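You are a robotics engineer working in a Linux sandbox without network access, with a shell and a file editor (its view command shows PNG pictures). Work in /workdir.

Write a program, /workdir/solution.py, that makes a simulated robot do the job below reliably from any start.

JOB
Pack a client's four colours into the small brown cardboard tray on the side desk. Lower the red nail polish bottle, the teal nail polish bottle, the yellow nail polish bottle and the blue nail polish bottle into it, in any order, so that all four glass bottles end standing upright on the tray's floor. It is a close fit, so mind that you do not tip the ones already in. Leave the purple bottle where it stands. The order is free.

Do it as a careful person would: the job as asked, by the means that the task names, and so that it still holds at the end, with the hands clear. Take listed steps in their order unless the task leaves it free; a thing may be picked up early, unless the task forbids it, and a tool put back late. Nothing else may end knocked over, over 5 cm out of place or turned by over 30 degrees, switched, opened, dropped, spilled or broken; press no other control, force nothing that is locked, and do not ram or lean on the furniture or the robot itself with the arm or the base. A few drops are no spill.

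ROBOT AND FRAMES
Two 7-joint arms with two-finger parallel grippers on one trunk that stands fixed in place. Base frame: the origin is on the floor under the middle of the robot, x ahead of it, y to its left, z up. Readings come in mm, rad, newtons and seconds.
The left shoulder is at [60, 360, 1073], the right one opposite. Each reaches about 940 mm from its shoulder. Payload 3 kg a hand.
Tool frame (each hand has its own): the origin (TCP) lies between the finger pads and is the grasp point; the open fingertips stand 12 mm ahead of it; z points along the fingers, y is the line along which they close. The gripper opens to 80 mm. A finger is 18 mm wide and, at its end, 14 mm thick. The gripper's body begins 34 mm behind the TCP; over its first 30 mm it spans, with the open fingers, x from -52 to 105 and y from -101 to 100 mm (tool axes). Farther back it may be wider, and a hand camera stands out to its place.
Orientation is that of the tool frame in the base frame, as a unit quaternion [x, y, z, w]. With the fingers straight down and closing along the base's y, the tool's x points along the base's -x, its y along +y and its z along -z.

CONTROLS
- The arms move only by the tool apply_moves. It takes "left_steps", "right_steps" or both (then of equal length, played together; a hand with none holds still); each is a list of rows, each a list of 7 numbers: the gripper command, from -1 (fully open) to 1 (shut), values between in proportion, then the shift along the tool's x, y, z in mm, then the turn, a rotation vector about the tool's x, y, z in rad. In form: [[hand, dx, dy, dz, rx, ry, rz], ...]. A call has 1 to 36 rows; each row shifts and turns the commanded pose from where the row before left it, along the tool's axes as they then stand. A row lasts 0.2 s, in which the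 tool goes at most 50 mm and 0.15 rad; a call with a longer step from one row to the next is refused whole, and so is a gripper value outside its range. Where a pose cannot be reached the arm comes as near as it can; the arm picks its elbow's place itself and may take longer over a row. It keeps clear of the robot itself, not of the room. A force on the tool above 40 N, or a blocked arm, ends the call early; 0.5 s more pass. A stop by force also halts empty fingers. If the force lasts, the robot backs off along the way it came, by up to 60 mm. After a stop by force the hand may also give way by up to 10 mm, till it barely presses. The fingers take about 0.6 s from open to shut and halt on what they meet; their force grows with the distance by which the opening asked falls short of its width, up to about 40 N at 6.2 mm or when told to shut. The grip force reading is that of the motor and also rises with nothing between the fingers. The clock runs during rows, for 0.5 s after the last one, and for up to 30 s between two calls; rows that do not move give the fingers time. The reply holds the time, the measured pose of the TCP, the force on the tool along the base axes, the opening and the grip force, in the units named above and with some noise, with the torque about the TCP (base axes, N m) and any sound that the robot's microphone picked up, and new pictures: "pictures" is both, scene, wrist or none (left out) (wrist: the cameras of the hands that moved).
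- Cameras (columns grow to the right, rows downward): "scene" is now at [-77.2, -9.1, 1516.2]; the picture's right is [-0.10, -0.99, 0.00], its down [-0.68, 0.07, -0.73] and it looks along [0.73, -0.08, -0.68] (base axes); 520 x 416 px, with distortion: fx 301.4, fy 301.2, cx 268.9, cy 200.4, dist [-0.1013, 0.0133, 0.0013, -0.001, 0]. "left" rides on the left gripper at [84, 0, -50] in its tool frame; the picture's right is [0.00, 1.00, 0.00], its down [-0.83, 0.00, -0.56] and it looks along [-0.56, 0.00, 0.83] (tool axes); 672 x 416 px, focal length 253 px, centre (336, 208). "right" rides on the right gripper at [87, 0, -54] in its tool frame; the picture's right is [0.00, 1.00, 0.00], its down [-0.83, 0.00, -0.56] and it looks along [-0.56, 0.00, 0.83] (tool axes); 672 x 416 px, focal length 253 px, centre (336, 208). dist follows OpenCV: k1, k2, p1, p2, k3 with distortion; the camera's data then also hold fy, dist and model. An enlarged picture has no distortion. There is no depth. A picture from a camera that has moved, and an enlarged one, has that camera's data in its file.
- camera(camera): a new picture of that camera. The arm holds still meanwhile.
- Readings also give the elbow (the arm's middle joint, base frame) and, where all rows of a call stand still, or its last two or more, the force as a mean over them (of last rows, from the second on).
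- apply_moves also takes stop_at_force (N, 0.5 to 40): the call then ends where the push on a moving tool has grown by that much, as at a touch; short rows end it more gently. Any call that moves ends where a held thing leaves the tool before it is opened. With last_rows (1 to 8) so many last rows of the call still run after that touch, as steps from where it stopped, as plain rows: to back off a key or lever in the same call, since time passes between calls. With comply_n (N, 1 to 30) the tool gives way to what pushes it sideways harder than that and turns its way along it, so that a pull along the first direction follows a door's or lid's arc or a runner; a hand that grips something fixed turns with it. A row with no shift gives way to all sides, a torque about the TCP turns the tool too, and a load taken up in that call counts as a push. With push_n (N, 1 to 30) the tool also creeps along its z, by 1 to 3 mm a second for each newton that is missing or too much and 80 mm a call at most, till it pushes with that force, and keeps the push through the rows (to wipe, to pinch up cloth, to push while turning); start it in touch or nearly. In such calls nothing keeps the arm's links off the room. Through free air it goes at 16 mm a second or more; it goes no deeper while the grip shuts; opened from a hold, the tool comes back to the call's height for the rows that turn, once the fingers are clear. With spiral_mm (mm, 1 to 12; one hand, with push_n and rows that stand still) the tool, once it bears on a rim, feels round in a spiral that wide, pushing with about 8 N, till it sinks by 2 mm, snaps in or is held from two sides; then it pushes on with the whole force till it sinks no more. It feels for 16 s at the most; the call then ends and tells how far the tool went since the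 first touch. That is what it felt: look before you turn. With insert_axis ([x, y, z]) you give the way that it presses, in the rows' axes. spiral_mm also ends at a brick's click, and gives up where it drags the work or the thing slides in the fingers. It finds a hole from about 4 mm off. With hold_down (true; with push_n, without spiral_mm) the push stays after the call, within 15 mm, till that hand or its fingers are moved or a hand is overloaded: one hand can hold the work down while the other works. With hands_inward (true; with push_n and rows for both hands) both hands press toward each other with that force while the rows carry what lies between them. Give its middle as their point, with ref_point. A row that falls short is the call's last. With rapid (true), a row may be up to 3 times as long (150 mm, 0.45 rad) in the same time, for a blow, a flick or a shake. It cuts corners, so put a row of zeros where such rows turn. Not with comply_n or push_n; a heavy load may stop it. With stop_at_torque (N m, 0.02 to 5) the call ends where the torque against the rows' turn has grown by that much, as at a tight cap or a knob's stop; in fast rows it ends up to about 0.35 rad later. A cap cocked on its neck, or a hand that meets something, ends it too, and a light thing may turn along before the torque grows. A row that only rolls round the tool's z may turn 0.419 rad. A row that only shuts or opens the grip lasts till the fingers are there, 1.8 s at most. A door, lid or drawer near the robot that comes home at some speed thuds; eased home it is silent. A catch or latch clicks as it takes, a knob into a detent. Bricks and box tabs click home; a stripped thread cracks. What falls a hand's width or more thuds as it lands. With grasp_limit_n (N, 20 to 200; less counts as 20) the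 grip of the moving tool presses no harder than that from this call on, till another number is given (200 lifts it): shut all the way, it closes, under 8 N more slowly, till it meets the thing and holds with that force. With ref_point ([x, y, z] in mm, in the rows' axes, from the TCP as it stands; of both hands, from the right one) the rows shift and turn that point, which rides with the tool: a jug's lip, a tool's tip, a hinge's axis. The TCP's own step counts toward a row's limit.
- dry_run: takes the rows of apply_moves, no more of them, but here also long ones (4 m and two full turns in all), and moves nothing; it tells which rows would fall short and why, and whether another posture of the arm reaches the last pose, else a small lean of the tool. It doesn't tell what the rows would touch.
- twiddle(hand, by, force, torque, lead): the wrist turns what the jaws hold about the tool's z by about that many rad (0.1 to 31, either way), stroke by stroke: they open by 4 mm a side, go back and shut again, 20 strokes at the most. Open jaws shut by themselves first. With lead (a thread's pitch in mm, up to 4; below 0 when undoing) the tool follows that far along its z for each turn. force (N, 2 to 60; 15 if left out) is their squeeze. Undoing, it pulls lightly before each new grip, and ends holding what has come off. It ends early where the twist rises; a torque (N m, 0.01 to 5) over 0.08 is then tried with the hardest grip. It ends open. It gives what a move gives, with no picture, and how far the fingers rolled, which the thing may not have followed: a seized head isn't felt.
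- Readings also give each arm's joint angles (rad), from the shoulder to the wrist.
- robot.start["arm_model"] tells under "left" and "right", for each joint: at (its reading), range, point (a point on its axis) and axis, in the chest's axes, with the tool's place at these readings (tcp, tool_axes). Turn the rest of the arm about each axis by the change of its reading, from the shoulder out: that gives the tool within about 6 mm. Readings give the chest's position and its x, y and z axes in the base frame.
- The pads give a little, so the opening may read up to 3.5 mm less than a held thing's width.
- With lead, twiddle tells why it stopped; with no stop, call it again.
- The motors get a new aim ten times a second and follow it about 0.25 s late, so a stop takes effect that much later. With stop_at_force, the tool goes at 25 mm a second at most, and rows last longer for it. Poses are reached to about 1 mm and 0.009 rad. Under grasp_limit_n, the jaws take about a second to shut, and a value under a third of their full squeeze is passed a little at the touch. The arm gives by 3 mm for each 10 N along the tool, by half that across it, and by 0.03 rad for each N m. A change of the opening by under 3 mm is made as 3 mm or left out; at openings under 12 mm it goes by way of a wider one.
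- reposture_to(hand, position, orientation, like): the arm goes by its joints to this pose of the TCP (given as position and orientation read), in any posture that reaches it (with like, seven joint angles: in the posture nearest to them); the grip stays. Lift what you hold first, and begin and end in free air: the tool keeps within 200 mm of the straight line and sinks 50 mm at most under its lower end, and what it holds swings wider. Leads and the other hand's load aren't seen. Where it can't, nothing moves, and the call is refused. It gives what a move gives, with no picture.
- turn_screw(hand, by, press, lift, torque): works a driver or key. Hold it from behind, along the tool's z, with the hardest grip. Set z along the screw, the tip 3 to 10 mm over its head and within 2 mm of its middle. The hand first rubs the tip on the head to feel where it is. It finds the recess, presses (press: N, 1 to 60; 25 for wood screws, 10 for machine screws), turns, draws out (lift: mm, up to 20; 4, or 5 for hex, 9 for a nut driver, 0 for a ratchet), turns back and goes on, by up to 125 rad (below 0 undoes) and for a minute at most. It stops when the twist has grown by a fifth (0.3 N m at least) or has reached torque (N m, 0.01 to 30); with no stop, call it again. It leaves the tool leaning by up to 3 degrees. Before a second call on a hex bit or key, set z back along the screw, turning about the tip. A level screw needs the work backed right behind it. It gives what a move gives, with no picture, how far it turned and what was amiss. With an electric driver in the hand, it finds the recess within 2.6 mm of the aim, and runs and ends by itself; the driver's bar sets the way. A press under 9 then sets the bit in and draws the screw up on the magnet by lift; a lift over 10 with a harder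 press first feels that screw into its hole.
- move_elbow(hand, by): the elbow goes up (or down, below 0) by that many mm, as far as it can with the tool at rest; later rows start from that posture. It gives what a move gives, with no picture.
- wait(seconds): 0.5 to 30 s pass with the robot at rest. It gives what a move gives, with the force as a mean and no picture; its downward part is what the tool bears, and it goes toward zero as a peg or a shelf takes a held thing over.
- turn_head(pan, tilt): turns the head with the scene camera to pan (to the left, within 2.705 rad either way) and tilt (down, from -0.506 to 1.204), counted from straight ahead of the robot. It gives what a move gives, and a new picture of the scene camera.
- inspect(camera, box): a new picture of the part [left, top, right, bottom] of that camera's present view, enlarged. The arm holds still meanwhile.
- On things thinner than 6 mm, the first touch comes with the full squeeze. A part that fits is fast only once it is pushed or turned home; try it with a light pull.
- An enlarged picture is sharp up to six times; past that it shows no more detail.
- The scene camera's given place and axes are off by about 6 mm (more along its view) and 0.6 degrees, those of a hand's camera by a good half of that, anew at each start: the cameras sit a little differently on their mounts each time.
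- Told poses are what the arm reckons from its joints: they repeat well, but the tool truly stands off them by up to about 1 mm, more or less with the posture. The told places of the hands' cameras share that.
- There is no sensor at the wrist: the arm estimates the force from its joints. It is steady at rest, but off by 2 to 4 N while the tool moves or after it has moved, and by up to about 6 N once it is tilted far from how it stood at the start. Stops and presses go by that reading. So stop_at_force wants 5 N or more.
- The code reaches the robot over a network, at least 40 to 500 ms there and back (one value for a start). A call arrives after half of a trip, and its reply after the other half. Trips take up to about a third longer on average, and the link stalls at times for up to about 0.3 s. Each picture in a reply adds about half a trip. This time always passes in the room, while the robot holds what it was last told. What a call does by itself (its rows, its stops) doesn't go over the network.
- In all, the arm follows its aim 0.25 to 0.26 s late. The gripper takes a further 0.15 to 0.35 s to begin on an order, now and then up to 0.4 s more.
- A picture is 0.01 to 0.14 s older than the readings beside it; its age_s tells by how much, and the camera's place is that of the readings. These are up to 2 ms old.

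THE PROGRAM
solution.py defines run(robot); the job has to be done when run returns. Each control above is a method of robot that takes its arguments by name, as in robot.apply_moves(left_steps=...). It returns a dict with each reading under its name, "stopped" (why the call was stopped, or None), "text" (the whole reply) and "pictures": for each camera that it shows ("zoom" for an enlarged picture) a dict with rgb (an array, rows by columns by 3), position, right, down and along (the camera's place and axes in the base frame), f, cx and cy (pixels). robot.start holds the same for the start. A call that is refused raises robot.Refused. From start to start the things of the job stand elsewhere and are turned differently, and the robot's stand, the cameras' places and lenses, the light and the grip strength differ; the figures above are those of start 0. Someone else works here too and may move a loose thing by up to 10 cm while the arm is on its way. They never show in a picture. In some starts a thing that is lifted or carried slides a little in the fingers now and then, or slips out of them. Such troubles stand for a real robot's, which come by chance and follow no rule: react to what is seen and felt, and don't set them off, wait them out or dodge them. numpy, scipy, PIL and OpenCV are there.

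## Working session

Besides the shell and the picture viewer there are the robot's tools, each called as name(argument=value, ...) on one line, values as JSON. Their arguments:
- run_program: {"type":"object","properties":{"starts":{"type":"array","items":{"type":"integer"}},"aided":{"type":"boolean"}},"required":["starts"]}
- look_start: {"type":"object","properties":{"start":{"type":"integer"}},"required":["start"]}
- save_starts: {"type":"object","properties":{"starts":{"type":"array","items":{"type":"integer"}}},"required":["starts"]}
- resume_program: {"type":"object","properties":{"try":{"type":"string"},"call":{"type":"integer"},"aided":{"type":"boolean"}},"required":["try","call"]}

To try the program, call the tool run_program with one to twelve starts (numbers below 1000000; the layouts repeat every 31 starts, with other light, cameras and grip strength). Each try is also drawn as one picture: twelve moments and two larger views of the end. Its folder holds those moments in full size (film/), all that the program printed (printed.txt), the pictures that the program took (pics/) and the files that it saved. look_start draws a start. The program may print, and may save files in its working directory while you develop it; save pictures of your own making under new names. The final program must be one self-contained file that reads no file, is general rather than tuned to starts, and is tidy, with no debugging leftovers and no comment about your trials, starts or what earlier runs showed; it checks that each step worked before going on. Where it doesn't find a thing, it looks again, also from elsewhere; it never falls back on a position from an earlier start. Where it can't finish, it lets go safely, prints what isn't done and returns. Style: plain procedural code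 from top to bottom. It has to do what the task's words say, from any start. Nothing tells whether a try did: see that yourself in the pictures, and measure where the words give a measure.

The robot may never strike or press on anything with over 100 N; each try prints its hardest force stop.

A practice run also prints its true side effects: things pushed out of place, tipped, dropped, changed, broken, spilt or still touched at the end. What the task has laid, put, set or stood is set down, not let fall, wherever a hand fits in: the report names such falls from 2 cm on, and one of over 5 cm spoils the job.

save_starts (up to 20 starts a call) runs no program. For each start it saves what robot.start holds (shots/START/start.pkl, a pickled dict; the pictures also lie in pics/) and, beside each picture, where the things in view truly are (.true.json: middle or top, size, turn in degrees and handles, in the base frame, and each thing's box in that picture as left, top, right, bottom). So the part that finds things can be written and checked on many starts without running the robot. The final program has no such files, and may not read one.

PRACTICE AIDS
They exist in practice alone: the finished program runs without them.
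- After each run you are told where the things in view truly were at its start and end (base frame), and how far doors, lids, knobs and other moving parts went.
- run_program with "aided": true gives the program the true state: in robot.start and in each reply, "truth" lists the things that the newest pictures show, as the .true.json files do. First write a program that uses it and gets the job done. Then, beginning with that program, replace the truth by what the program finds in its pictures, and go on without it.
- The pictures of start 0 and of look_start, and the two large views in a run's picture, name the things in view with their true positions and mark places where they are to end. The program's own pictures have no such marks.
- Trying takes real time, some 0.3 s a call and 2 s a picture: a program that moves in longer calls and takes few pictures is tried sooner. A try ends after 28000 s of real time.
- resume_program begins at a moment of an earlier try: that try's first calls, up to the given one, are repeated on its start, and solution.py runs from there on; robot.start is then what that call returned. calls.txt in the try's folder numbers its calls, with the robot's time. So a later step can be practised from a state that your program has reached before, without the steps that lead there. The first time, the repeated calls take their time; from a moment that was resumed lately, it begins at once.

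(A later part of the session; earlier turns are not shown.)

```bash
cd /workdir; ls; ls runs | tail -20; wc -l src/main.py src/dev.py; cut -c1-170 runs/011_start1/dbg.txt | wc -l; cut -c1-170 runs/011_start1/dbg.txt | sed -n 1,140p
```

```text
ba.py
calib0.py
caps.py
col.py
data.py
dump.py
ev1.py
ev2.py
ev3.py
ev4.py
ev5.py
geo.py
geo2.py
geo3.py
geo4.py
gl.py
jt.py
mem.py
mkf.py
mont.py
off.py
ov.py
pics
runs
sh.py
sheet.py
shots
solution.py
src
start0
t.py
tp.py
v
views.py
vis.py
005_start2
005_start3
005_start8
006_start1
006_start2
006_start27
006_start4
006_start5
006_start6
006_start7
006_start8
007_start1
008_start0
009_start4
010_start1
010_start2
010_start6
010_start8
011_start1
011_start8
 1007 src/main.py
   51 src/dev.py
 1058 total
503
  #1 t=7.2 left rows 30 p [400.3, 359.5, 1014.7] gap 60.0 el [ -43  446 1371] F [1.2, 0.3, 0.1]  
  #2 t=13.5 right rows 28 p [400.5, -359.8, 1013.6] gap 60.0 el [ -39 -475 1362] F [-0.2, 1.7, 2.1]  
  #3 turn_head
  #4 inspect
  #5 turn_head
  #6 inspect
observe 1 focus None doubtful  0.9s
      red [793.6   1.6 789. ] tilt 0 head 0 | err [-8.4 -3.4  0. ] tilt 0 yaw -45.0
      teal [689.9 -61.4 789. ] tilt 0 head 135 | err [-6.1 -2.4  0. ] tilt 0 yaw -45.0
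      yellow [ 628.2 -166.7  789. ] tilt 0 head 53 | err [-3.8 -1.7  0. ] tilt 0 yaw -45.0
      blue [ 698.9 -279.1  789. ] tilt 0 head 0 | err [-4.1 -1.1  0. ] tilt 0 yaw -45.0
      purple [ 860.9 -328.1  789. ] tilt 0 head 0 | err [157.9 -50.1   0. ] tilt 0 yaw -45.0
  #7 t=21.9 right rows 13 p [740.5, -140.6, 928.8] gap 70.0 el [ 264 -224 1289] F [-1.5, 1.8, 1.1]  PIC
  #8 t=23.8 right rows 3 p [753.0, -210.2, 930.7] gap 70.0 el [ 272 -247 1294] F [-2.1, 2.1, 1.1]  PIC
observe 2 focus None doubtful  7.9s
      red [802.9   5.3 789. ] tilt 0 head 0 | err [0.9 0.3 0. ] tilt 0 yaw -45.0
      teal [696.1 -58.3 789. ] tilt 0 head 137 | err [0.1 0.7 0. ] tilt 0 yaw -45.0
      yellow [ 634.  -164.8  789. ] tilt 0 head 43 | err [2.  0.2 0. ] tilt 0 yaw -45.0
      blue [ 703.8 -278.2  789. ] tilt 0 head 0 | err [ 0.8 -0.2  0. ] tilt 0 yaw -45.0
      purple [ 866.3 -327.7  789. ] tilt 0 head 0 | err [0.3 0.3 0. ] tilt 0 yaw -45.0
SURVEY True [ 802.8 -164.7  770. ] ['red', 'teal', 'yellow', 'blue', 'purple']
PLAN ('red', 'right', 0, '[ 835.7 -168.6  792. ] tilt 0 head -45', [(-4, 21), (-1, 21)]) 0.4s
  #9 dry every row is in reach
  #10 t=35.5 right rows 8 p [802.8, 6.5, 902.5] gap 34.0 el [ 314 -192 1190] F [-0.7, 1.8, 2.0]  PIC
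tray True [ 803.  -164.5  770. ] -45.0
observe 1 focus red doubtful  0.1s
      red [802.2   4.4 789. ] tilt 0 head 0 | err [ 0.2 -0.6  0. ] tilt 0 yaw -45.0
  #11 t=37.1 right rows 2 p [802.8, 4.3, 872.8] gap 34.0 el [ 319 -191 1178] F [-0.7, 0.9, 1.7]  
  #12 t=39.7 right rows 10 p [802.2, 4.1, 828.1] gap 34.0 el [ 327 -190 1152] F [-2.7, 0.7, 3.0]  PIC
  #13 t=41.4 right rows 1 p [802.2, 4.1, 828.2] gap 15.8 el [ 327 -190 1152] F [-2.5, 1.0, 3.1]  
   height 47.0
  #14 t=42.9 right rows 4 p [801.8, 4.4, 874.9] gap 15.8 el [ 318 -190 1179] F [-0.8, -0.1, 1.7]  PIC
in hand red [801.7   4.4 835.9] tilt 0 head 0 | err [ 0.7 -0.6 -0.1] tilt 0 yaw -45.0 grip at 58.0
tray True [ 802.8 -164.3  770. ] -44.5
   height 47.0
  #15 t=45.8 right rows 9 p [836.5, -167.7, 874.4] gap 15.8 el [ 333 -240 1207] F [-1.2, 4.0, 0.7]  PIC
in hand red [ 836.1 -167.5  835.6] tilt 1 head -14 | err [ 0.1 -0.5  0.6] tilt 1 yaw -59.0 grip at 57.8
tray True [ 803.  -164.9  770. ] -44.5
   height 47.0
  #16 t=48.7 right rows 10 p [836.7, -168.3, 834.2] gap 15.8 el [ 341 -235 1184] F [-2.1, -1.7, 2.3]  
  #17 t=50.7 right rows 5 p [837.0, -168.3, 831.3] gap 15.8 el [ 342 -236 1182] F [-4.3, 2.9, 2.8] stopped in row 5 (right hand): the force on the tool changed by as much
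touch 0.5
  #18 t=52.3 right rows 3 p [837.0, -168.3, 831.3] gap 25.9 el [ 342 -236 1182] F [-4.2, 2.8, 2.4]  
  #19 t=53.9 right rows 5 p [837.0, -168.4, 901.6] gap 25.9 el [ 326 -241 1220] F [-1.1, -1.2, 2.2]  PIC
observe 1 focus None doubtful  0.2s
PLAN ('teal', 'right', 2, '[ 798.9 -132.   792. ] tilt 0 head -44', [(18, 7), (12, 7)]) 0.2s
  #20 dry every row is in reach
  #21 t=56.7 right rows 6 p [695.8, -58.4, 902.5] gap 33.8 el [ 253 -191 1275] F [-1.8, 1.0, 3.1]  PIC
tray True [ 803.  -164.9  770. ] -44.5
observe 1 focus teal doubtful  0.1s
      teal [696.5 -59.1 789. ] tilt 0 head 138 | err [ 0.5 -0.1  0. ] tilt 0 yaw -45.0
      yellow [ 640.1 -159.2  789. ] tilt 0 head 41 | err [8.1 5.8 0. ] tilt 0 yaw -45.0
  #22 t=58.4 right rows 2 p [696.4, -59.8, 872.4] gap 33.8 el [ 262 -187 1262] F [-1.4, 0.4, 2.9]  
  #23 t=61.0 right rows 10 p [696.4, -58.6, 828.1] gap 33.8 el [ 275 -180 1240] F [-1.6, 0.8, 3.5]  PIC
  #24 t=62.8 right rows 1 p [696.4, -58.9, 828.1] gap 15.9 el [ 275 -181 1241] F [-1.7, 2.2, 3.6]  
   height 47.0
  #25 t=64.2 right rows 4 p [696.2, -58.7, 875.3] gap 15.9 el [ 261 -187 1263] F [0.2, 1.1, 0.5]  PIC
in hand teal [696.1 -58.8 836.2] tilt 0 head 133 | err [0.1 0.2 0.2] tilt 0 yaw -45.0 grip at 58.1
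tray True [ 803.  -164.9  770. ] -44.5
   height 47.0
  #26 t=66.5 right rows 7 p [798.6, -132.3, 875.1] gap 15.9 el [ 324 -218 1203] F [-1.4, 1.9, 1.2]  PIC
in hand teal [ 798.9 -132.4  836.4] tilt 0 head 130 | err [ 0.9 -0.4  0.4] tilt 0 yaw -47.0 grip at 57.7
tray True [ 803.  -164.9  770. ] -45.0
   height 47.0
  #27 t=69.5 right rows 10 p [798.5, -131.5, 834.4] gap 15.9 el [ 332 -217 1183] F [0.6, 1.9, 1.2]  
  #28 t=71.5 right rows 6 p [798.8, -131.7, 831.0] gap 15.9 el [ 333 -217 1181] F [0.8, 1.5, 3.1] stopped in row 6 (right hand): the force on the tool changed by as much 
touch 0.3
  #29 t=73.0 right rows 3 p [798.8, -131.7, 830.9] gap 26.0 el [ 333 -217 1181] F [0.8, 1.7, 2.7]  
  #30 t=74.6 right rows 5 p [799.4, -131.4, 901.1] gap 26.0 el [ 321 -224 1215] F [-0.5, 0.4, 0.3]  PIC
observe 1 focus None doubtful  0.2s
PLAN ('yellow', 'right', 3, '[ 770.1 -161.   792. ] tilt 0 head -45', [(8, 7), (1, 7)]) 0.1s
  #31 dry every row is in reach
  #32 t=77.3 right rows 6 p [639.9, -159.6, 902.0] gap 34.0 el [ 222 -244 1332] F [0.2, -0.7, 0.8]  PIC
tray True [ 803.  -164.9  770. ] -45.0
observe 1 focus yellow doubtful  0.1s
      yellow [ 634.  -164.8  789. ] tilt 0 head 45 | err [2.  0.2 0. ] tilt 0 yaw -45.0
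PLAN ('yellow', 'right', 3, '[ 770.1 -161.   792. ] tilt 0 head -45', [(3, 7), (1, 7)]) 0.1s
  #33 dry every row is in reach
  #34 t=79.8 right rows 2 p [634.0, -164.7, 900.6] gap 34.0 el [ 220 -250 1336] F [-1.4, 0.0, -0.8]  PIC
tray True [ 803.  -164.9  770. ] -45.0
observe 1 focus yellow doubtful  0.1s
      yellow [ 633.7 -164.8  789. ] tilt 0 head 48 | err [1.7 0.2 0. ] tilt 0 yaw -45.0
  #35 t=81.5 right rows 2 p [634.0, -164.8, 874.0] gap 34.0 el [ 231 -243 1325] F [-1.6, 0.9, 1.4]  
  #36 t=84.3 right rows 11 p [634.0, -164.8, 826.9] gap 34.0 el [ 252 -228 1302] F [-0.9, 0.9, 1.1]  PIC
  #37 t=86.1 right rows 1 p [633.0, -164.6, 827.7] gap 16.2 el [ 251 -228 1303] F [-0.9, 0.8, -0.2]  
   height 47.0
  #38 t=87.5 right rows 4 p [632.4, -165.2, 874.8] gap 0.0 el [ 231 -243 1326] F [-2.7, 0.9, -0.6] stopped in row 4 (right hand): the held thing left the tool; the comman
  #39 t=88.8 right rows 3 p [632.5, -165.0, 901.3] gap 0.0 el [ 220 -252 1337] F [-2.5, 3.3, 3.1]  
  #40 wait
  #41 t=92.2 right rows 3 p [574.9, -149.2, 920.1] gap 69.8 el [ 174 -282 1369] F [-0.1, 1.1, 0.5]  PIC
  #42 t=93.9 right rows 3 p [598.5, -214.9, 919.9] gap 69.8 el [ 185 -297 1368] F [-0.7, 0.6, 0.7]  PIC
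tray True [ 803.  -164.9  770. ] -45.0
tray True [ 803.  -164.9  770. ] -45.0
observe 2 focus None doubtful  2.5s
      yellow [ 595.3 -187.4  784. ] tilt 90 head -130 | err [2.3 0.6 2. ] tilt 90 yaw -40.0
      blue [ 703.6 -278.6  789. ] tilt 0 head 0 | err [ 0.6 -0.6  0. ] tilt 0 yaw -45.0
PLAN ('yellow', 'left', None, '[ 603.  -164.9  784. ] tilt 90 head 180', [(99, 1), (46, 1)]) 3.7s
  #43 t=102.9 right rows 8 p [400.3, -359.9, 1014.1] gap 59.8 el [ -42 -457 1368] F [-1.4, 0.5, 0.1]  
  #44 dry every row is in reach
  #45 t=107.3 left rows 18 p [570.1, -217.2, 900.4] gap 34.0 el [ 250  127 1200] F [-0.3, 1.0, -0.1]  PIC
tray True [ 803.  -164.9  770. ] -45.0
observe 1 focus yellow doubtful  0.2s
      yellow [ 595.3 -187.6  784. ] tilt 90 head -131 | err [2.3 0.4 2. ] tilt 90 yaw -40.0
  #46 t=109.2 left rows 4 p [569.3, -217.5, 829.8] gap 34.0 el [ 259  120 1170] F [0.8, 0.6, 1.3]  
  #47 t=112.2 left rows 11 p [569.8, -216.9, 783.5] gap 34.0 el [ 263  113 1139] F [0.3, 0.3, 1.7]  PIC
  #48 t=114.7 left rows 7 p [568.9, -216.8, 900.5] gap 34.0 el [ 251  128 1200] F [0.3, -0.1, -0.1]  
  #49 t=118.5 left rows 16 p [593.7, -114.6, 919.5] gap 70.0 el [ 249  214 1295] F [-0.6, -1.5, 0.5]  PIC
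  #50 t=120.2 left rows 3 p [547.3, -167.9, 919.7] gap 70.0 el [ 236  194 1293] F [1.0, 1.4, 1.6]  PIC
tray True [ 803.  -164.9  770. ] -45.0
tray True [ 803.  -164.9  770. ] -45.0
observe 2 focus None doubtful  1.3s
      yellow [ 595.9 -188.8  784. ] tilt 90 head -131 | err [ 2.9 -0.8  2. ] tilt 90 yaw -40.0
PLAN ('yellow', 'left', None, '[ 603.  -164.9  784. ] tilt 90 head 180', [(98, 1), (46, 1)]) 3.7s
  #51 dry every row is in reach
  #52 t=129.6 left rows 15 p [570.0, -218.6, 900.7] gap 34.0 el [ 250  125 1198] F [-0.8, 0.8, 0.2]  PIC
tray True [ 803.  -164.9  770. ] -45.0
observe 1 focus yellow doubtful  0.1s
      yellow [ 595.2 -187.5  784. ] tilt 90 head -131 | err [2.2 0.5 2. ] tilt 90 yaw -40.0
  #53 t=131.7 left rows 4 p [570.1, -216.1, 829.4] gap 34.0 el [ 257  118 1169] F [0.9, 1.6, 1.1]  
  #54 t=134.5 left rows 11 p [570.1, -217.2, 783.7] gap 34.0 el [ 263  113 1141] F [0.3, 1.0, 2.0]  PIC
  #55 t=136.9 left rows 7 p [569.9, -217.2, 900.0] gap 34.0 el [ 249  126 1200] F [0.7, 0.8, -0.4]  
  #56 t=140.7 left rows 16 p [593.1, -114.5, 919.5] gap 70.0 el [ 249  214 1296] F [-1.4, 0.3, -0.4]  PIC
  #57 t=142.5 left rows 3 p [547.3, -168.3, 920.8] gap 70.0 el [ 233  191 1293] F [0.0, 1.1, 0.0]  PIC
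tray True [ 803.  -164.9  770. ] -45.0
tray True [ 803.  -164.9  770. ] -45.0
observe 2 focus None doubtful  1.5s
      yellow [ 595.7 -188.5  784. ] tilt 90 head -131 | err [ 2.7 -0.5  2. ] tilt 90 yaw -40.0
PLAN ('yellow', 'left', None, '[ 603.  -164.9  784. ] tilt 90 head 180', [(98, 1), (46, 1)]) 3.7s
  #58 dry every row is in reach
  #59 t=152.2 left rows 15 p [570.1, -218.4, 899.6] gap 34.0 el [ 250  126 1198] F [-0.5, 1.5, 0.9]  PIC
tray True [ 803.  -164.9  770. ] -45.0
observe 1 focus yellow doubtful  0.1s
      yellow [ 595.4 -187.1  784. ] tilt 90 head -131 | err [2.4 0.9 2. ] tilt 90 yaw -40.0
  #60 t=154.3 left rows 4 p [570.2, -216.0, 830.1] gap 34.0 el [ 258  119 1170] F [0.1, 0.2, 0.6]  
  #61 t=157.1 left rows 11 p [570.2, -216.5, 782.9] gap 34.0 el [ 261  111 1141] F [-0.5, 1.0, 1.0]  PIC
  #62 t=159.6 left rows 7 p [568.8, -217.1, 901.4] gap 34.0 el [ 249  127 1202] F [0.9, 0.2, -0.5]  
  #63 t=163.5 left rows 16 p [593.4, -114.2, 920.1] gap 70.0 el [ 246  210 1296] F [-0.5, 1.0, 0.1]  PIC
  #64 t=165.2 left rows 3 p [547.4, -168.3, 919.8] gap 70.0 el [ 233  191 1292] F [0.1, 0.5, 0.2]  PIC
tray True [ 803.  -164.9  770. ] -45.0
tray True [ 803.  -164.9  770. ] -45.0
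```

```bash
cd /workdir; sed -n 1,420p src/main.py
```

```text
"""Pack the red, teal, yellow and blue nail polish bottles upright into the cardboard tray.

Lengths are in mm, angles in rad. A pose is a pair (p, R) in the base frame. A bottle's p is the
middle of its foot and its z axis points to the cap. The dict w holds the robot and what it knows.
"""
import functools
import itertools

import cv2
import numpy as np
from scipy.ndimage import map_coordinates
from scipy.optimize import least_squares
from scipy.spatial.transform import Rotation

WANTED = ("red", "teal", "yellow", "blue")
COLOURS = WANTED + ("purple",)
SQUARE = ("teal", "yellow")             # square bottles with gold caps; the rest are round with black caps
SIDE = {"left": 1.0, "right": -1.0}
UP = np.array([0.0, 0.0, 1.0])

DESK = 770.0                            # height of the desk top
RIM, FLOOR = 36.0, 3.0                  # the tray's rim and floor above the desk
OPENING = np.array([54.0, 45.0])        # half the length and width inside the rim
SLOTS = np.array([[26.0 * a, 20.5 * b, FLOOR] for a in (1, -1) for b in (1, -1)])
GRIP_HEIGHT = 58.0                      # where the cap is gripped, above the bottle's foot
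PICK_GAP, RELEASE_GAP = 34.0, 26.0
TRAVEL = DESK + 118.0                   # an empty hand travels with all its parts above this

CIRCLE = np.array([[np.cos(a), np.sin(a), 0.0] for a in np.arange(16) * np.pi / 8])
CORNERS = np.array([[1.0, 1, 0], [-1, 1, 0], [-1, -1, 0], [1, -1, 0]])
TILTS = np.radians([*range(-119, 36, 7), *range(84, 120, 7)])    # in between, the cap would hide the bottle from the camera
YAWS = np.radians(np.arange(0, 360, 10))


# ---------------------------------------------------------------- geometry

def turned(vector):
    return Rotation.from_rotvec(vector).as_matrix()


def turn_between(R0, R1):
    return Rotation.from_matrix(R1 @ R0.T).as_rotvec()


def length(v):
    return np.linalg.norm(v, axis=-1)


def placed(points, pose):
    return pose[0] + points @ pose[1].T


def inside_hull(corners, points):
    """How far each point lies inside the convex hull of the corners, by their first two coordinates."""
    corners = np.array(corners)[:, :2]
    hull = corners[cv2.convexHull(corners.astype(np.float32), returnPoints=False)[:, 0]]
    normal = (np.roll(hull, -1, 0) - hull)[:, ::-1] * [-1, 1]
    normal /= length(normal)[:, None] + 1e-9
    return (normal @ points[:, :2].T - (hull * normal).sum(1)[:, None]).min(0)


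def tool_axes(yaw, tilt):
    """Fingers down with the camera towards yaw, then tilted so that the camera rises."""
    c, s = np.cos(tilt), np.sin(tilt)
    return turned(UP * yaw) @ np.array([[c, 0, s], [0, -1, 0], [s, 0, -c]])


def bottle_axes(heading, tilt):
    return turned(UP * heading) @ turned([0, tilt, 0])


def upright(pose):
    return pose[1][2, 2] > 0.99


def grip_point(pose):
    return pose[0] + GRIP_HEIGHT * pose[1][:, 2]


def in_tray(w, p):
    return bool((abs((p - w["tray"][0]) @ w["tray"][1])[:2] < OPENING).all())


def ground(w, p):
    return DESK + FLOOR * in_tray(w, p)


def standing(w, p, yaw):
    return np.array([p[0], p[1], ground(w, p)]), bottle_axes(yaw, 0)


def lying(w, middle, heading):
    R = bottle_axes(heading, np.pi / 2)
    return np.array([middle[0], middle[1], ground(w, middle) + 14]) - 19 * R[:, 2], R


def stack(section, levels):
    return np.vstack([section * radius + UP * height for radius, height in levels])


def shapes(colour):
    """Convex outlines of the body, of its shoulder (which always shows the colour) and of the cap."""
    if colour in SQUARE:
        return (stack(CORNERS * [13, 10.6, 0], [(1, 1), (1, 36.5)]),
                stack(CORNERS * [11.5, 9.1, 0], [(1, 24), (1, 35.5)]), stack(CIRCLE, [(7.7, 40), (7.9, 72.6)]))
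    return (stack(CIRCLE, [(14.7, 1), (14.7, 29), (8.7, 36)]),
            stack(CIRCLE, [(13.7, 24), (13.7, 29), (8.7, 35)]), stack(CIRCLE, [(7.5, 40), (7.8, 73.6)]))


SHAPES = {colour: shapes(colour) for colour in COLOURS}
GRIPS = np.array([[tool_axes(yaw, tilt) for yaw in YAWS] for tilt in TILTS])
HAND_OUTLINE = np.vstack([CORNERS * [52, 101, 0] - 70 * UP, CORNERS * [50, 50, 0] - 230 * UP, [[106, 0, -70]]])
BOTTLE_SKIN = stack(CIRCLE[::2], [(17, 0), (17, 19), (17, 38), (8.5, 50), (8.5, 62), (8.5, 74)])


def apart(a, b):
    """How far the foot or the cap of a bottle differs between two poses."""
    return max(length(a[0] - b[0]), length(grip_point(a) - grip_point(b)))


# ---------------------------------------------------------------- pictures

def ramp(x, zero, one):
    return np.clip((x - zero) / (one - zero), 0, 1)


def colour_maps(rgb):
    """How much each pixel looks like each polish and cap, judged against the wood's tint and brightness."""
    log = np.log(cv2.GaussianBlur(rgb.astype(np.float32), (0, 0), 0.7) + 8)
    tint = np.dstack([log[..., 0] - log[..., 1], log[..., 2] - log[..., 1], log.mean(2)])
    wood = tint[(abs(tint[..., 0] - 0.3) < 0.2) & (abs(tint[..., 1] + 0.46) < 0.24)]
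    if len(wood):
        tint -= np.median(wood[wood[:, 2] >= np.percentile(wood[:, 2], 40)], 0)
    r, b, light = np.moveaxis(tint, 2, 0)
    return dict(light=np.ascontiguousarray(light),
                wood=ramp(abs(r), 0.14, 0.06) * ramp(abs(b), 0.16, 0.08) * ramp(abs(light), 0.55, 0.35),
                red=ramp(r, 0.3, 0.7) * ramp(r + b, 0.6, 1.0) * ramp(b, 0.75, 0.55),
                teal=ramp(r, -0.28, -0.55) * ramp(b, 0.72, 0.52),
                yellow=ramp(b, -0.12, -0.42) * ramp(r + b / 4, -0.02, -0.16),
                blue=ramp(b, 0.5, 0.78) * ramp(r, 0, -0.2),
                purple=ramp(b, 0.55, 0.8) * ramp(r, -0.02, 0.15),
                gold=ramp(b, -0.2, -0.55) * ramp(r + b / 4, -0.32, -0.16) * ramp(r, 0.85, 0.65),
                black=ramp(light, -0.8, -1.3) * ramp(abs(r), 0.65, 0.4) * ramp(abs(b - 0.18), 0.62, 0.4),
                grey=ramp(b - r, 0.22, 0.4) * ramp(b, 0.63, 0.52) * ramp(r, -0.48, -0.36))


def camera_of(picture):
    return dict(eye=np.array(picture["position"]), axes=np.array([picture[k] for k in ("right", "down", "along")]),
                f=picture["f"], centre=np.array([picture["cx"], picture["cy"]]) - 0.5)


def project(view, points):
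    q = (points - view["eye"]) @ view["axes"].T
    return q[..., :2] / np.maximum(q[..., 2:], 5.0) * view["f"] + view["centre"]


def at_height(view, px, z):
    ray = np.append((px - view["centre"]) / view["f"], 1) @ view["axes"]
    return view["eye"] + ray * (z - view["eye"][2]) / min(ray[2], -1e-3)


def sample(image, px):
    return map_coordinates(image, [px[..., 1], px[..., 0]], order=1, mode="nearest")


def paint(mask, view, points, value):
    corners = np.clip(project(view, points), -4000, 4000).round().astype(np.int32)
    cv2.fillConvexPoly(mask, cv2.convexHull(corners), value)


def remounted(camera, error):
    return dict(camera, eye=camera["eye"] + error[:3], axes=camera["axes"] @ turned(error[3:]))


def pad_edges(gap):
    """Points on the outline of the two dark finger pads (tool frame), with the outline's way and its outside."""
    edges = [((9.1, 9.3, 7.8), (9.1, 9.45, -4.7), (0, 1, 0)), ((6, 8, -5.75), (-7.5, 7.95, -5.75), (0, 1, 0)),
             ((9.1, 2, 9.6), (9.1, 6.5, 9.6), (0, 0, 1)), ((-7.65, 2, -5.7), (-7.65, 6, -5.7), (-1, 0, 0))]
    pad = np.array([(p + [0, gap / 2, 0], np.subtract(b, a) / 20, out) for a, b, out in edges for p in np.linspace(a, b, 6)])
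    return np.concatenate([pad, pad * [1, -1, 1]]).transpose(1, 0, 2)


def mount_error(camera, rgb, gap):
    """How a hand camera sits off its told place, from the pads in its picture; None if they show badly."""
    grey = cv2.GaussianBlur(rgb.astype(np.float32).mean(2), (0, 0), 0.7)
    points, along, outward = pad_edges(gap)
    px = project(camera, points)
    normal = (project(camera, points + along) - px)[:, ::-1] * [1, -1]
    normal *= (np.sign(((project(camera, points + outward) - px) * normal).sum(1)) / length(normal))[:, None]
    shifts = np.mgrid[-14:14.1:0.8, -14:14.1:0.8, -15:15.1:1.5].reshape(3, -1).T @ camera["axes"]
    px = project(camera, points - shifts[:, None])
    inside, outside = sample(grey, px - 2.5 * normal), sample(grey, px + 2.5 * normal)
    error = np.append(shifts[(np.minimum(outside - inside, 60) - inside / 2).mean(1).argmax()], [0, 0, 0])
    spread = np.repeat([3.0, 0.005], 3)
    for reach in (5, 4, 3):
        s = np.arange(-reach, reach + 0.1, 0.25)
        px = project(remounted(camera, error), points)
        line = px[:, None] + s[:, None] * normal[:, None]
        rise = sample(grey, line + normal[:, None]) - sample(grey, line - normal[:, None])
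        weight = np.maximum(rise - 0.6 * rise.max(1)[:, None], 0) * (abs(s - s[rise.argmax(1)][:, None]) < 2.5) + 1e-9
        px += normal * (weight @ s / weight.sum(1))[:, None]
        sharp = rise.max(1) > 15
        fit = least_squares(lambda x: np.append(2 * sharp * ((project(remounted(camera, x), points) - px) * normal).sum(1),
                                                x / spread), error, loss="soft_l1", x_scale=spread)
        error = fit.x
    return error if (sharp & (abs(fit.fun[:len(px)]) < 1.2)).mean() > 0.75 else None


def hand_view(w, hand):
    """The newest picture of a hand camera, calibrated, with the fingers masked."""
    picture, gap, (p, R) = w["reply"]["pictures"][hand], finger_gap(w, hand), tool_pose(w, hand)
    told = camera_of(picture)
    mount, errors = w["mounts"].setdefault(hand, (dict(told, eye=(told["eye"] - p) @ R, axes=told["axes"] @ R), []))
    error = mount_error(mount, picture["rgb"], gap) if gap > 24 else None
    if error is not None:
        errors.append(error)
    camera = remounted(mount, np.median(errors or [np.zeros(6)], 0))
    fingers = np.zeros(picture["rgb"].shape[:2], np.uint8)
    for sections in ([(11, 8, 7, 12), (11, 10, 9, -9)], [(12, 8, 12, -7), (14, 14, 20, -36)]):
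        hull = np.vstack([CORNERS * [dx, dy, 0] + [0, gap / 2 + y, z] for dx, dy, y, z in sections])
        paint(fingers, camera, hull, 1)
        paint(fingers, camera, hull * [1, -1, 1], 1)
    return dict(camera, eye=p + R @ camera["eye"], axes=camera["axes"] @ R.T, maps=colour_maps(picture["rgb"]), fingers=fingers)


def scene_view(w, aim):
    """Turn the head to a point and take an enlarged picture of the desk around it."""
    way = aim - w["robot"].start["pictures"]["scene"]["position"]
    w["reply"] = w["robot"].turn_head(pan=float(np.arctan2(way[1], way[0])), tilt=float(np.arctan2(-way[2], length(way[:2]))))
    wide = camera_of(w["reply"]["pictures"]["scene"])
    middle, half = project(wide, aim), np.array([380, 304]) * wide["f"] / length(way)
    picture = w["robot"].inspect(camera="scene", box=[int(v) for v in (*(middle - half), *(middle + half))])["pictures"]["zoom"]
    return dict(camera_of(picture), maps=colour_maps(picture["rgb"]), fingers=np.zeros(picture["rgb"].shape[:2], np.uint8))


def hidden(w, view, colour=None, pose=None):
    """The pixels taken by the fingers and by known bottles, as far as they do not lie behind the given one."""
    bottles = {c: b for c, b in w["bottles"].items() if c != colour} | ({colour: pose} if pose else {})
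    mask = np.zeros_like(view["fingers"])
    for c in sorted(bottles, key=lambda c: -length(grip_point(bottles[c]) - view["eye"])):
        for shape in SHAPES[c][::2]:
            paint(mask, view, placed(shape + 2.5 * np.sign(shape - shape.mean(0)), bottles[c]), int(c != colour))
    return (mask | view["fingers"]) > 0


# ---------------------------------------------------------------- finding the desk and the tray

def desk_outline(view, centre):
    """The corners of the stretch of wood around a point on the desk."""
    grid = centre + np.mgrid[-360:361:4, -360:361:4, :1].T[0]
    wood = map_coordinates(view["maps"]["wood"], project(view, grid).T[::-1], order=0).T > 0.5
    count, labels = cv2.connectedComponents(cv2.morphologyEx(wood.astype(np.uint8), cv2.MORPH_OPEN, np.ones((5, 5))))
    if count < 2:
        return []
    points = grid[labels == 1 + np.bincount(labels.ravel())[1:].argmax()]
    return list(points[cv2.convexHull(points[:, :2].astype(np.float32), returnPoints=False)[:, 0]])


def rim_match(view, mask, centre, yaws, reach, cell):
    """Best place for the rim, which is lighter than the inside: pose, and each side's contrast and visible share."""
    n, border = int((reach + 60) / cell), int(60 / cell)
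    half, step = np.round(OPENING / cell).astype(int), max(1, round(1.5 / cell))
    lens = np.column_stack([np.eye(3, 2) * view["f"], np.append(view["centre"], 1)]) @ view["axes"]
    found = []
    for yaw in yaws:
        grid = turned(UP * yaw) * cell
        grid[:, 2] = centre + RIM * UP - n * (grid[:, 0] + grid[:, 1])
        warp = lens @ (grid - np.outer(view["eye"], UP))
        light, clear = (cv2.warpPerspective(image.astype(np.float32), warp, (2 * n + 1, 2 * n + 1),
                                            flags=cv2.INTER_LINEAR | cv2.WARP_INVERSE_MAP) for image in (view["maps"]["light"], ~mask))
        sides = []
        for axis, box in ((1, (1, 2 * half[1] - 1)), (0, (2 * half[0] - 1, 1))):
            shows = np.roll(clear, step, axis) * np.roll(clear, -step, axis)
            rise = np.tanh((np.roll(light, -step, axis) - np.roll(light, step, axis)) / 0.25) * shows
            sides += [[np.roll(cv2.blur(image, box), -sign * half[1 - axis], axis) for image in (sign * rise, shows)] for sign in (1, -1)]
        sides = np.array(sides)[..., border:-border, border:-border]
        total = np.sqrt(np.maximum(sides[:, 0], 0) + 0.04).sum(0)
        row, col = np.unravel_index(total.argmax(), total.shape)
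        pose = (grid @ [col + border, row + border, 1] - RIM * UP, turned(UP * yaw))
        found.append((total[row, col], pose, *sides[..., row, col].T))
    return max(found, key=lambda item: item[0])[1:]


def match_near(view, mask, pose):
    yaw = np.arctan2(pose[1][1, 0], pose[1][0, 0])
    return rim_match(view, mask, pose[0], yaw + np.radians(np.arange(-4, 4.1, 0.5)), 6, 0.5)


def find_tray(w, view, centre, reach):
    """The tray's pose, if all four sides of its rim show within reach of a point."""
    mask = hidden(w, view)
    pose, contrast, shows = match_near(view, mask, rim_match(view, mask, centre, np.radians(np.arange(-90, 90, 4)), reach, 1.5)[0])
    return pose if contrast.min() > 0.33 and contrast.mean() > 0.52 and (contrast / (shows + 1e-6)).min() > 0.42 else None


def check_tray(w, view):
    """Refine the tray's pose where it shows. False if the picture says that it is no longer there."""
    pose, contrast, shows = match_near(view, hidden(w, view), w["tray"])
    sight = view["eye"] - w["tray"][0] - RIM * UP
    if shows.mean() < 0.35 or sight[2] < 0.45 * length(sight):
        return True
    if contrast.sum() < 0.5 * shows.sum() or (contrast < 0.3 * shows - 0.1).any():
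        return False
    if shows.mean() > 0.55 and shows.reshape(2, 2).max(1).min() > 0.6:
        w["tray"] = ((pose[0] + w["tray"][0]) / 2, pose[1]) if length(pose[0] - w["tray"][0]) < 3 else pose
    return True


# ---------------------------------------------------------------- finding the bottles

def cap_maps(w, view, colour, scale):
    """Where a cap may be and where one surely is. Wide dark areas are no cap, and in the tray only its grey top tells."""
    maps, tray = view["maps"], np.zeros_like(view["fingers"])
    if colour in SQUARE:
        return maps["gold"], maps["gold"]
    paint(tray, view, placed(stack(CORNERS * [*(OPENING + 3), 0], [(1, 0), (1, RIM)]), w["tray"]), 1)
    narrow = cv2.morphologyEx(maps["black"], cv2.MORPH_TOPHAT, np.ones((int(12 * scale) * 2 + 1,) * 2))
    return np.maximum(maps["black"], maps["grey"]), np.where(tray, maps["grey"], narrow)


def share_in_sight(view, mask, points):
    canvas = np.zeros_like(view["fingers"])
    paint(canvas, view, points, 1)
    return min(canvas[~mask].sum() / (cv2.contourArea(cv2.convexHull(project(view, points).astype(np.float32))) + 1), 1)


def patch(w, view, colour, pose, margin, blur):
    """The usable pixels on and around a bottle, with how much they look like its polish and its cap."""
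    scale = view["f"] / length(pose[0] + 42 * pose[1][:, 2] - view["eye"])
    mask, outside = hidden(w, view, colour, pose), np.ones_like(view["fingers"])
    paint(outside, view, placed(np.vstack(SHAPES[colour]), pose), 0)
    step, soft = max(1, round(scale * blur ** 0.5)), max(0.9, 0.8 * scale * blur)
    near = (cv2.distanceTransform(outside, cv2.DIST_L2, 3) < margin * scale) & ~mask
    rows, cols = np.array(np.nonzero(near[::step, ::step])) * step
    polish, may, sure = [(cv2.GaussianBlur(m, (0, 0), 0.7 * soft) if blur > 1 else m)[rows, cols]
                         for m in (view["maps"][colour], *cap_maps(w, view, colour, scale))]
    shoulder, cap = (share_in_sight(view, mask, placed(shape, pose)) for shape in SHAPES[colour][1:])
    return dict(view=view, px=np.column_stack([cols, rows]), polish=polish, may=may, sure=sure * (1 - polish),
                soft=soft, step=step, scale=scale, shows=min(shoulder, cap + 0.3))


def outlines(part, colour, pose):
    """How much each pixel of a patch belongs to the bottle, to its shoulder and to its cap."""
    body, shoulder, cap = (0.5 + 0.5 * np.tanh(inside_hull(project(part["view"], placed(shape, pose)), part["px"]) / part["soft"])
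                           for shape in SHAPES[colour])
    whole = np.maximum(body, cap)
    if (part["view"]["eye"] - pose[0]) @ pose[1][:, 2] < 38:
        cap = cap * (1 - body)
    return whole, shoulder * (1 - cap), cap


def misfit(part, colour, pose):
    (whole, shoulder, cap), polish = outlines(part, colour, pose), part["polish"]
    return np.append(shoulder * (polish - 1) + (1 - whole) * polish, cap * (part["may"] - 1) + (1 - cap) * part["sure"])


def judge(w, views, colour, pose):
    """How much of the pictures a pose explains, how much of the bottle shows, and whether the two agree."""
    gain, sums, shows = 0.0, np.zeros((3, 2)), []
    for view in views:
        part = patch(w, view, colour, pose, 8, 1)
        (whole, shoulder, cap), polish = outlines(part, colour, pose), part["polish"]
        gain += ((polish ** 2 + part["sure"] ** 2).sum() - (misfit(part, colour, pose) ** 2).sum()) * part["step"] ** 2
        sums += [[shoulder @ polish, shoulder.sum()], [cap @ part["may"], cap.sum()], [whole @ polish, polish.sum()]]
        shows.append(part["shows"])
    shares = sums[:, 0] / (sums[:, 1] + 1e-6)
    return dict(pose=pose, gain=gain, shows=max(shows), shares=shares, good=max(shows) > 0.6 and bool((shares > [0.42, 0.62, 0.72]).all()))


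def fit_bottle(w, views, colour, pose, freedom):
    """Fit a bottle's outline to the pictures. The rows of freedom are its likely shifts and turns about the cap."""
    pivot, (p, R) = grip_point(pose), pose

    def moved(x):
        twist = x @ freedom
        Q = turned(twist[3:])
        return pivot + Q @ (p - pivot) + twist[:3], Q @ R

    x = np.zeros(len(freedom))
    for margin, blur in ((16, 3), (7, 1)):
        parts = [patch(w, view, colour, moved(x), margin, blur) for view in views]
        x = least_squares(lambda x: np.concatenate([misfit(part, colour, moved(x)) * part["step"] / part["scale"] for part in parts] + [2 * x]),
                          x, xtol=1e-3, ftol=1e-3, max_nfev=15).x
    return judge(w, views, colour, moved(x))


def fit_resting(w, views, colour, pose):
    """Fit a bottle that can only shift and turn on what it rests on."""
    rows = [0, 1] if upright(pose) and colour not in SQUARE else [0, 1, 5]
    return fit_bottle(w, views, colour, pose, np.diag([10, 10, 0, 0, 0, 0.5])[rows])


def search_bottle(w, views, colour):
    """Look for a bottle anywhere near the tray: standing, lying or, with two pictures, leaning on something."""
    blobs = []
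    for view in views:
        mask = cv2.morphologyEx(((view["maps"][colour] > 0.5) & ~hidden(w, view, colour)).astype(np.uint8), cv2.MORPH_CLOSE, np.ones((5, 5)))
        _, _, stats, middles = cv2.connectedComponentsWithStats(mask)
        for area, px in zip(stats[1:, 4], middles[1:]):
            p = at_height(view, px, DESK + 25)
            size = area * (length(p - view["eye"]) / view["f"]) ** 2
            if 60 < size < 3000 and length(p - w["tray"][0]) < 450:
                blobs.append((size, p, at_height(view, px, DESK + 16)))
    fits, tried = [], []
    for _, high, low in sorted(blobs, key=lambda blob: -blob[0]):
        if len(tried) < 3 and all(length(high - p) > 25 for p in tried):
            tried.append(high)
            stands = [standing(w, high, yaw) for yaw in np.arange(4 if colour in SQUARE else 1) * np.pi / 4]
            lies = [lying(w, low, heading) for heading in np.arange(16) * np.pi / 8]
            for poses, count in ((stands, 1), (lies, 2)):
                poses.sort(key=lambda pose: -judge(w, views, colour, pose)["gain"])
                fits += [fit_resting(w, views, colour, pose) for pose in poses[:count]]
    fits.sort(key=lambda fit: -fit["gain"] * (1.1 if upright(fit["pose"]) else 1))
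    if fits and len(views) > 1:
        free = max((fit_bottle(w, views, colour, fit["pose"], np.diag([10, 10, 10, 0.4, 0.4, 0.4])) for fit in fits[:3]), key=lambda fit: fit["gain"])
        axis = free["pose"][1][:, 2]
        if free["gain"] > 1.15 * fits[0]["gain"] and axis[2] < 0.98 and apart(free["pose"], fits[0]["pose"]) > 7:
            fits.insert(0, dict(free, pose=(free["pose"][0], bottle_axes(np.arctan2(axis[1], axis[0]), np.arccos(axis[2])))))
    return fits[0] if fits and fits[0]["good"] else None
```

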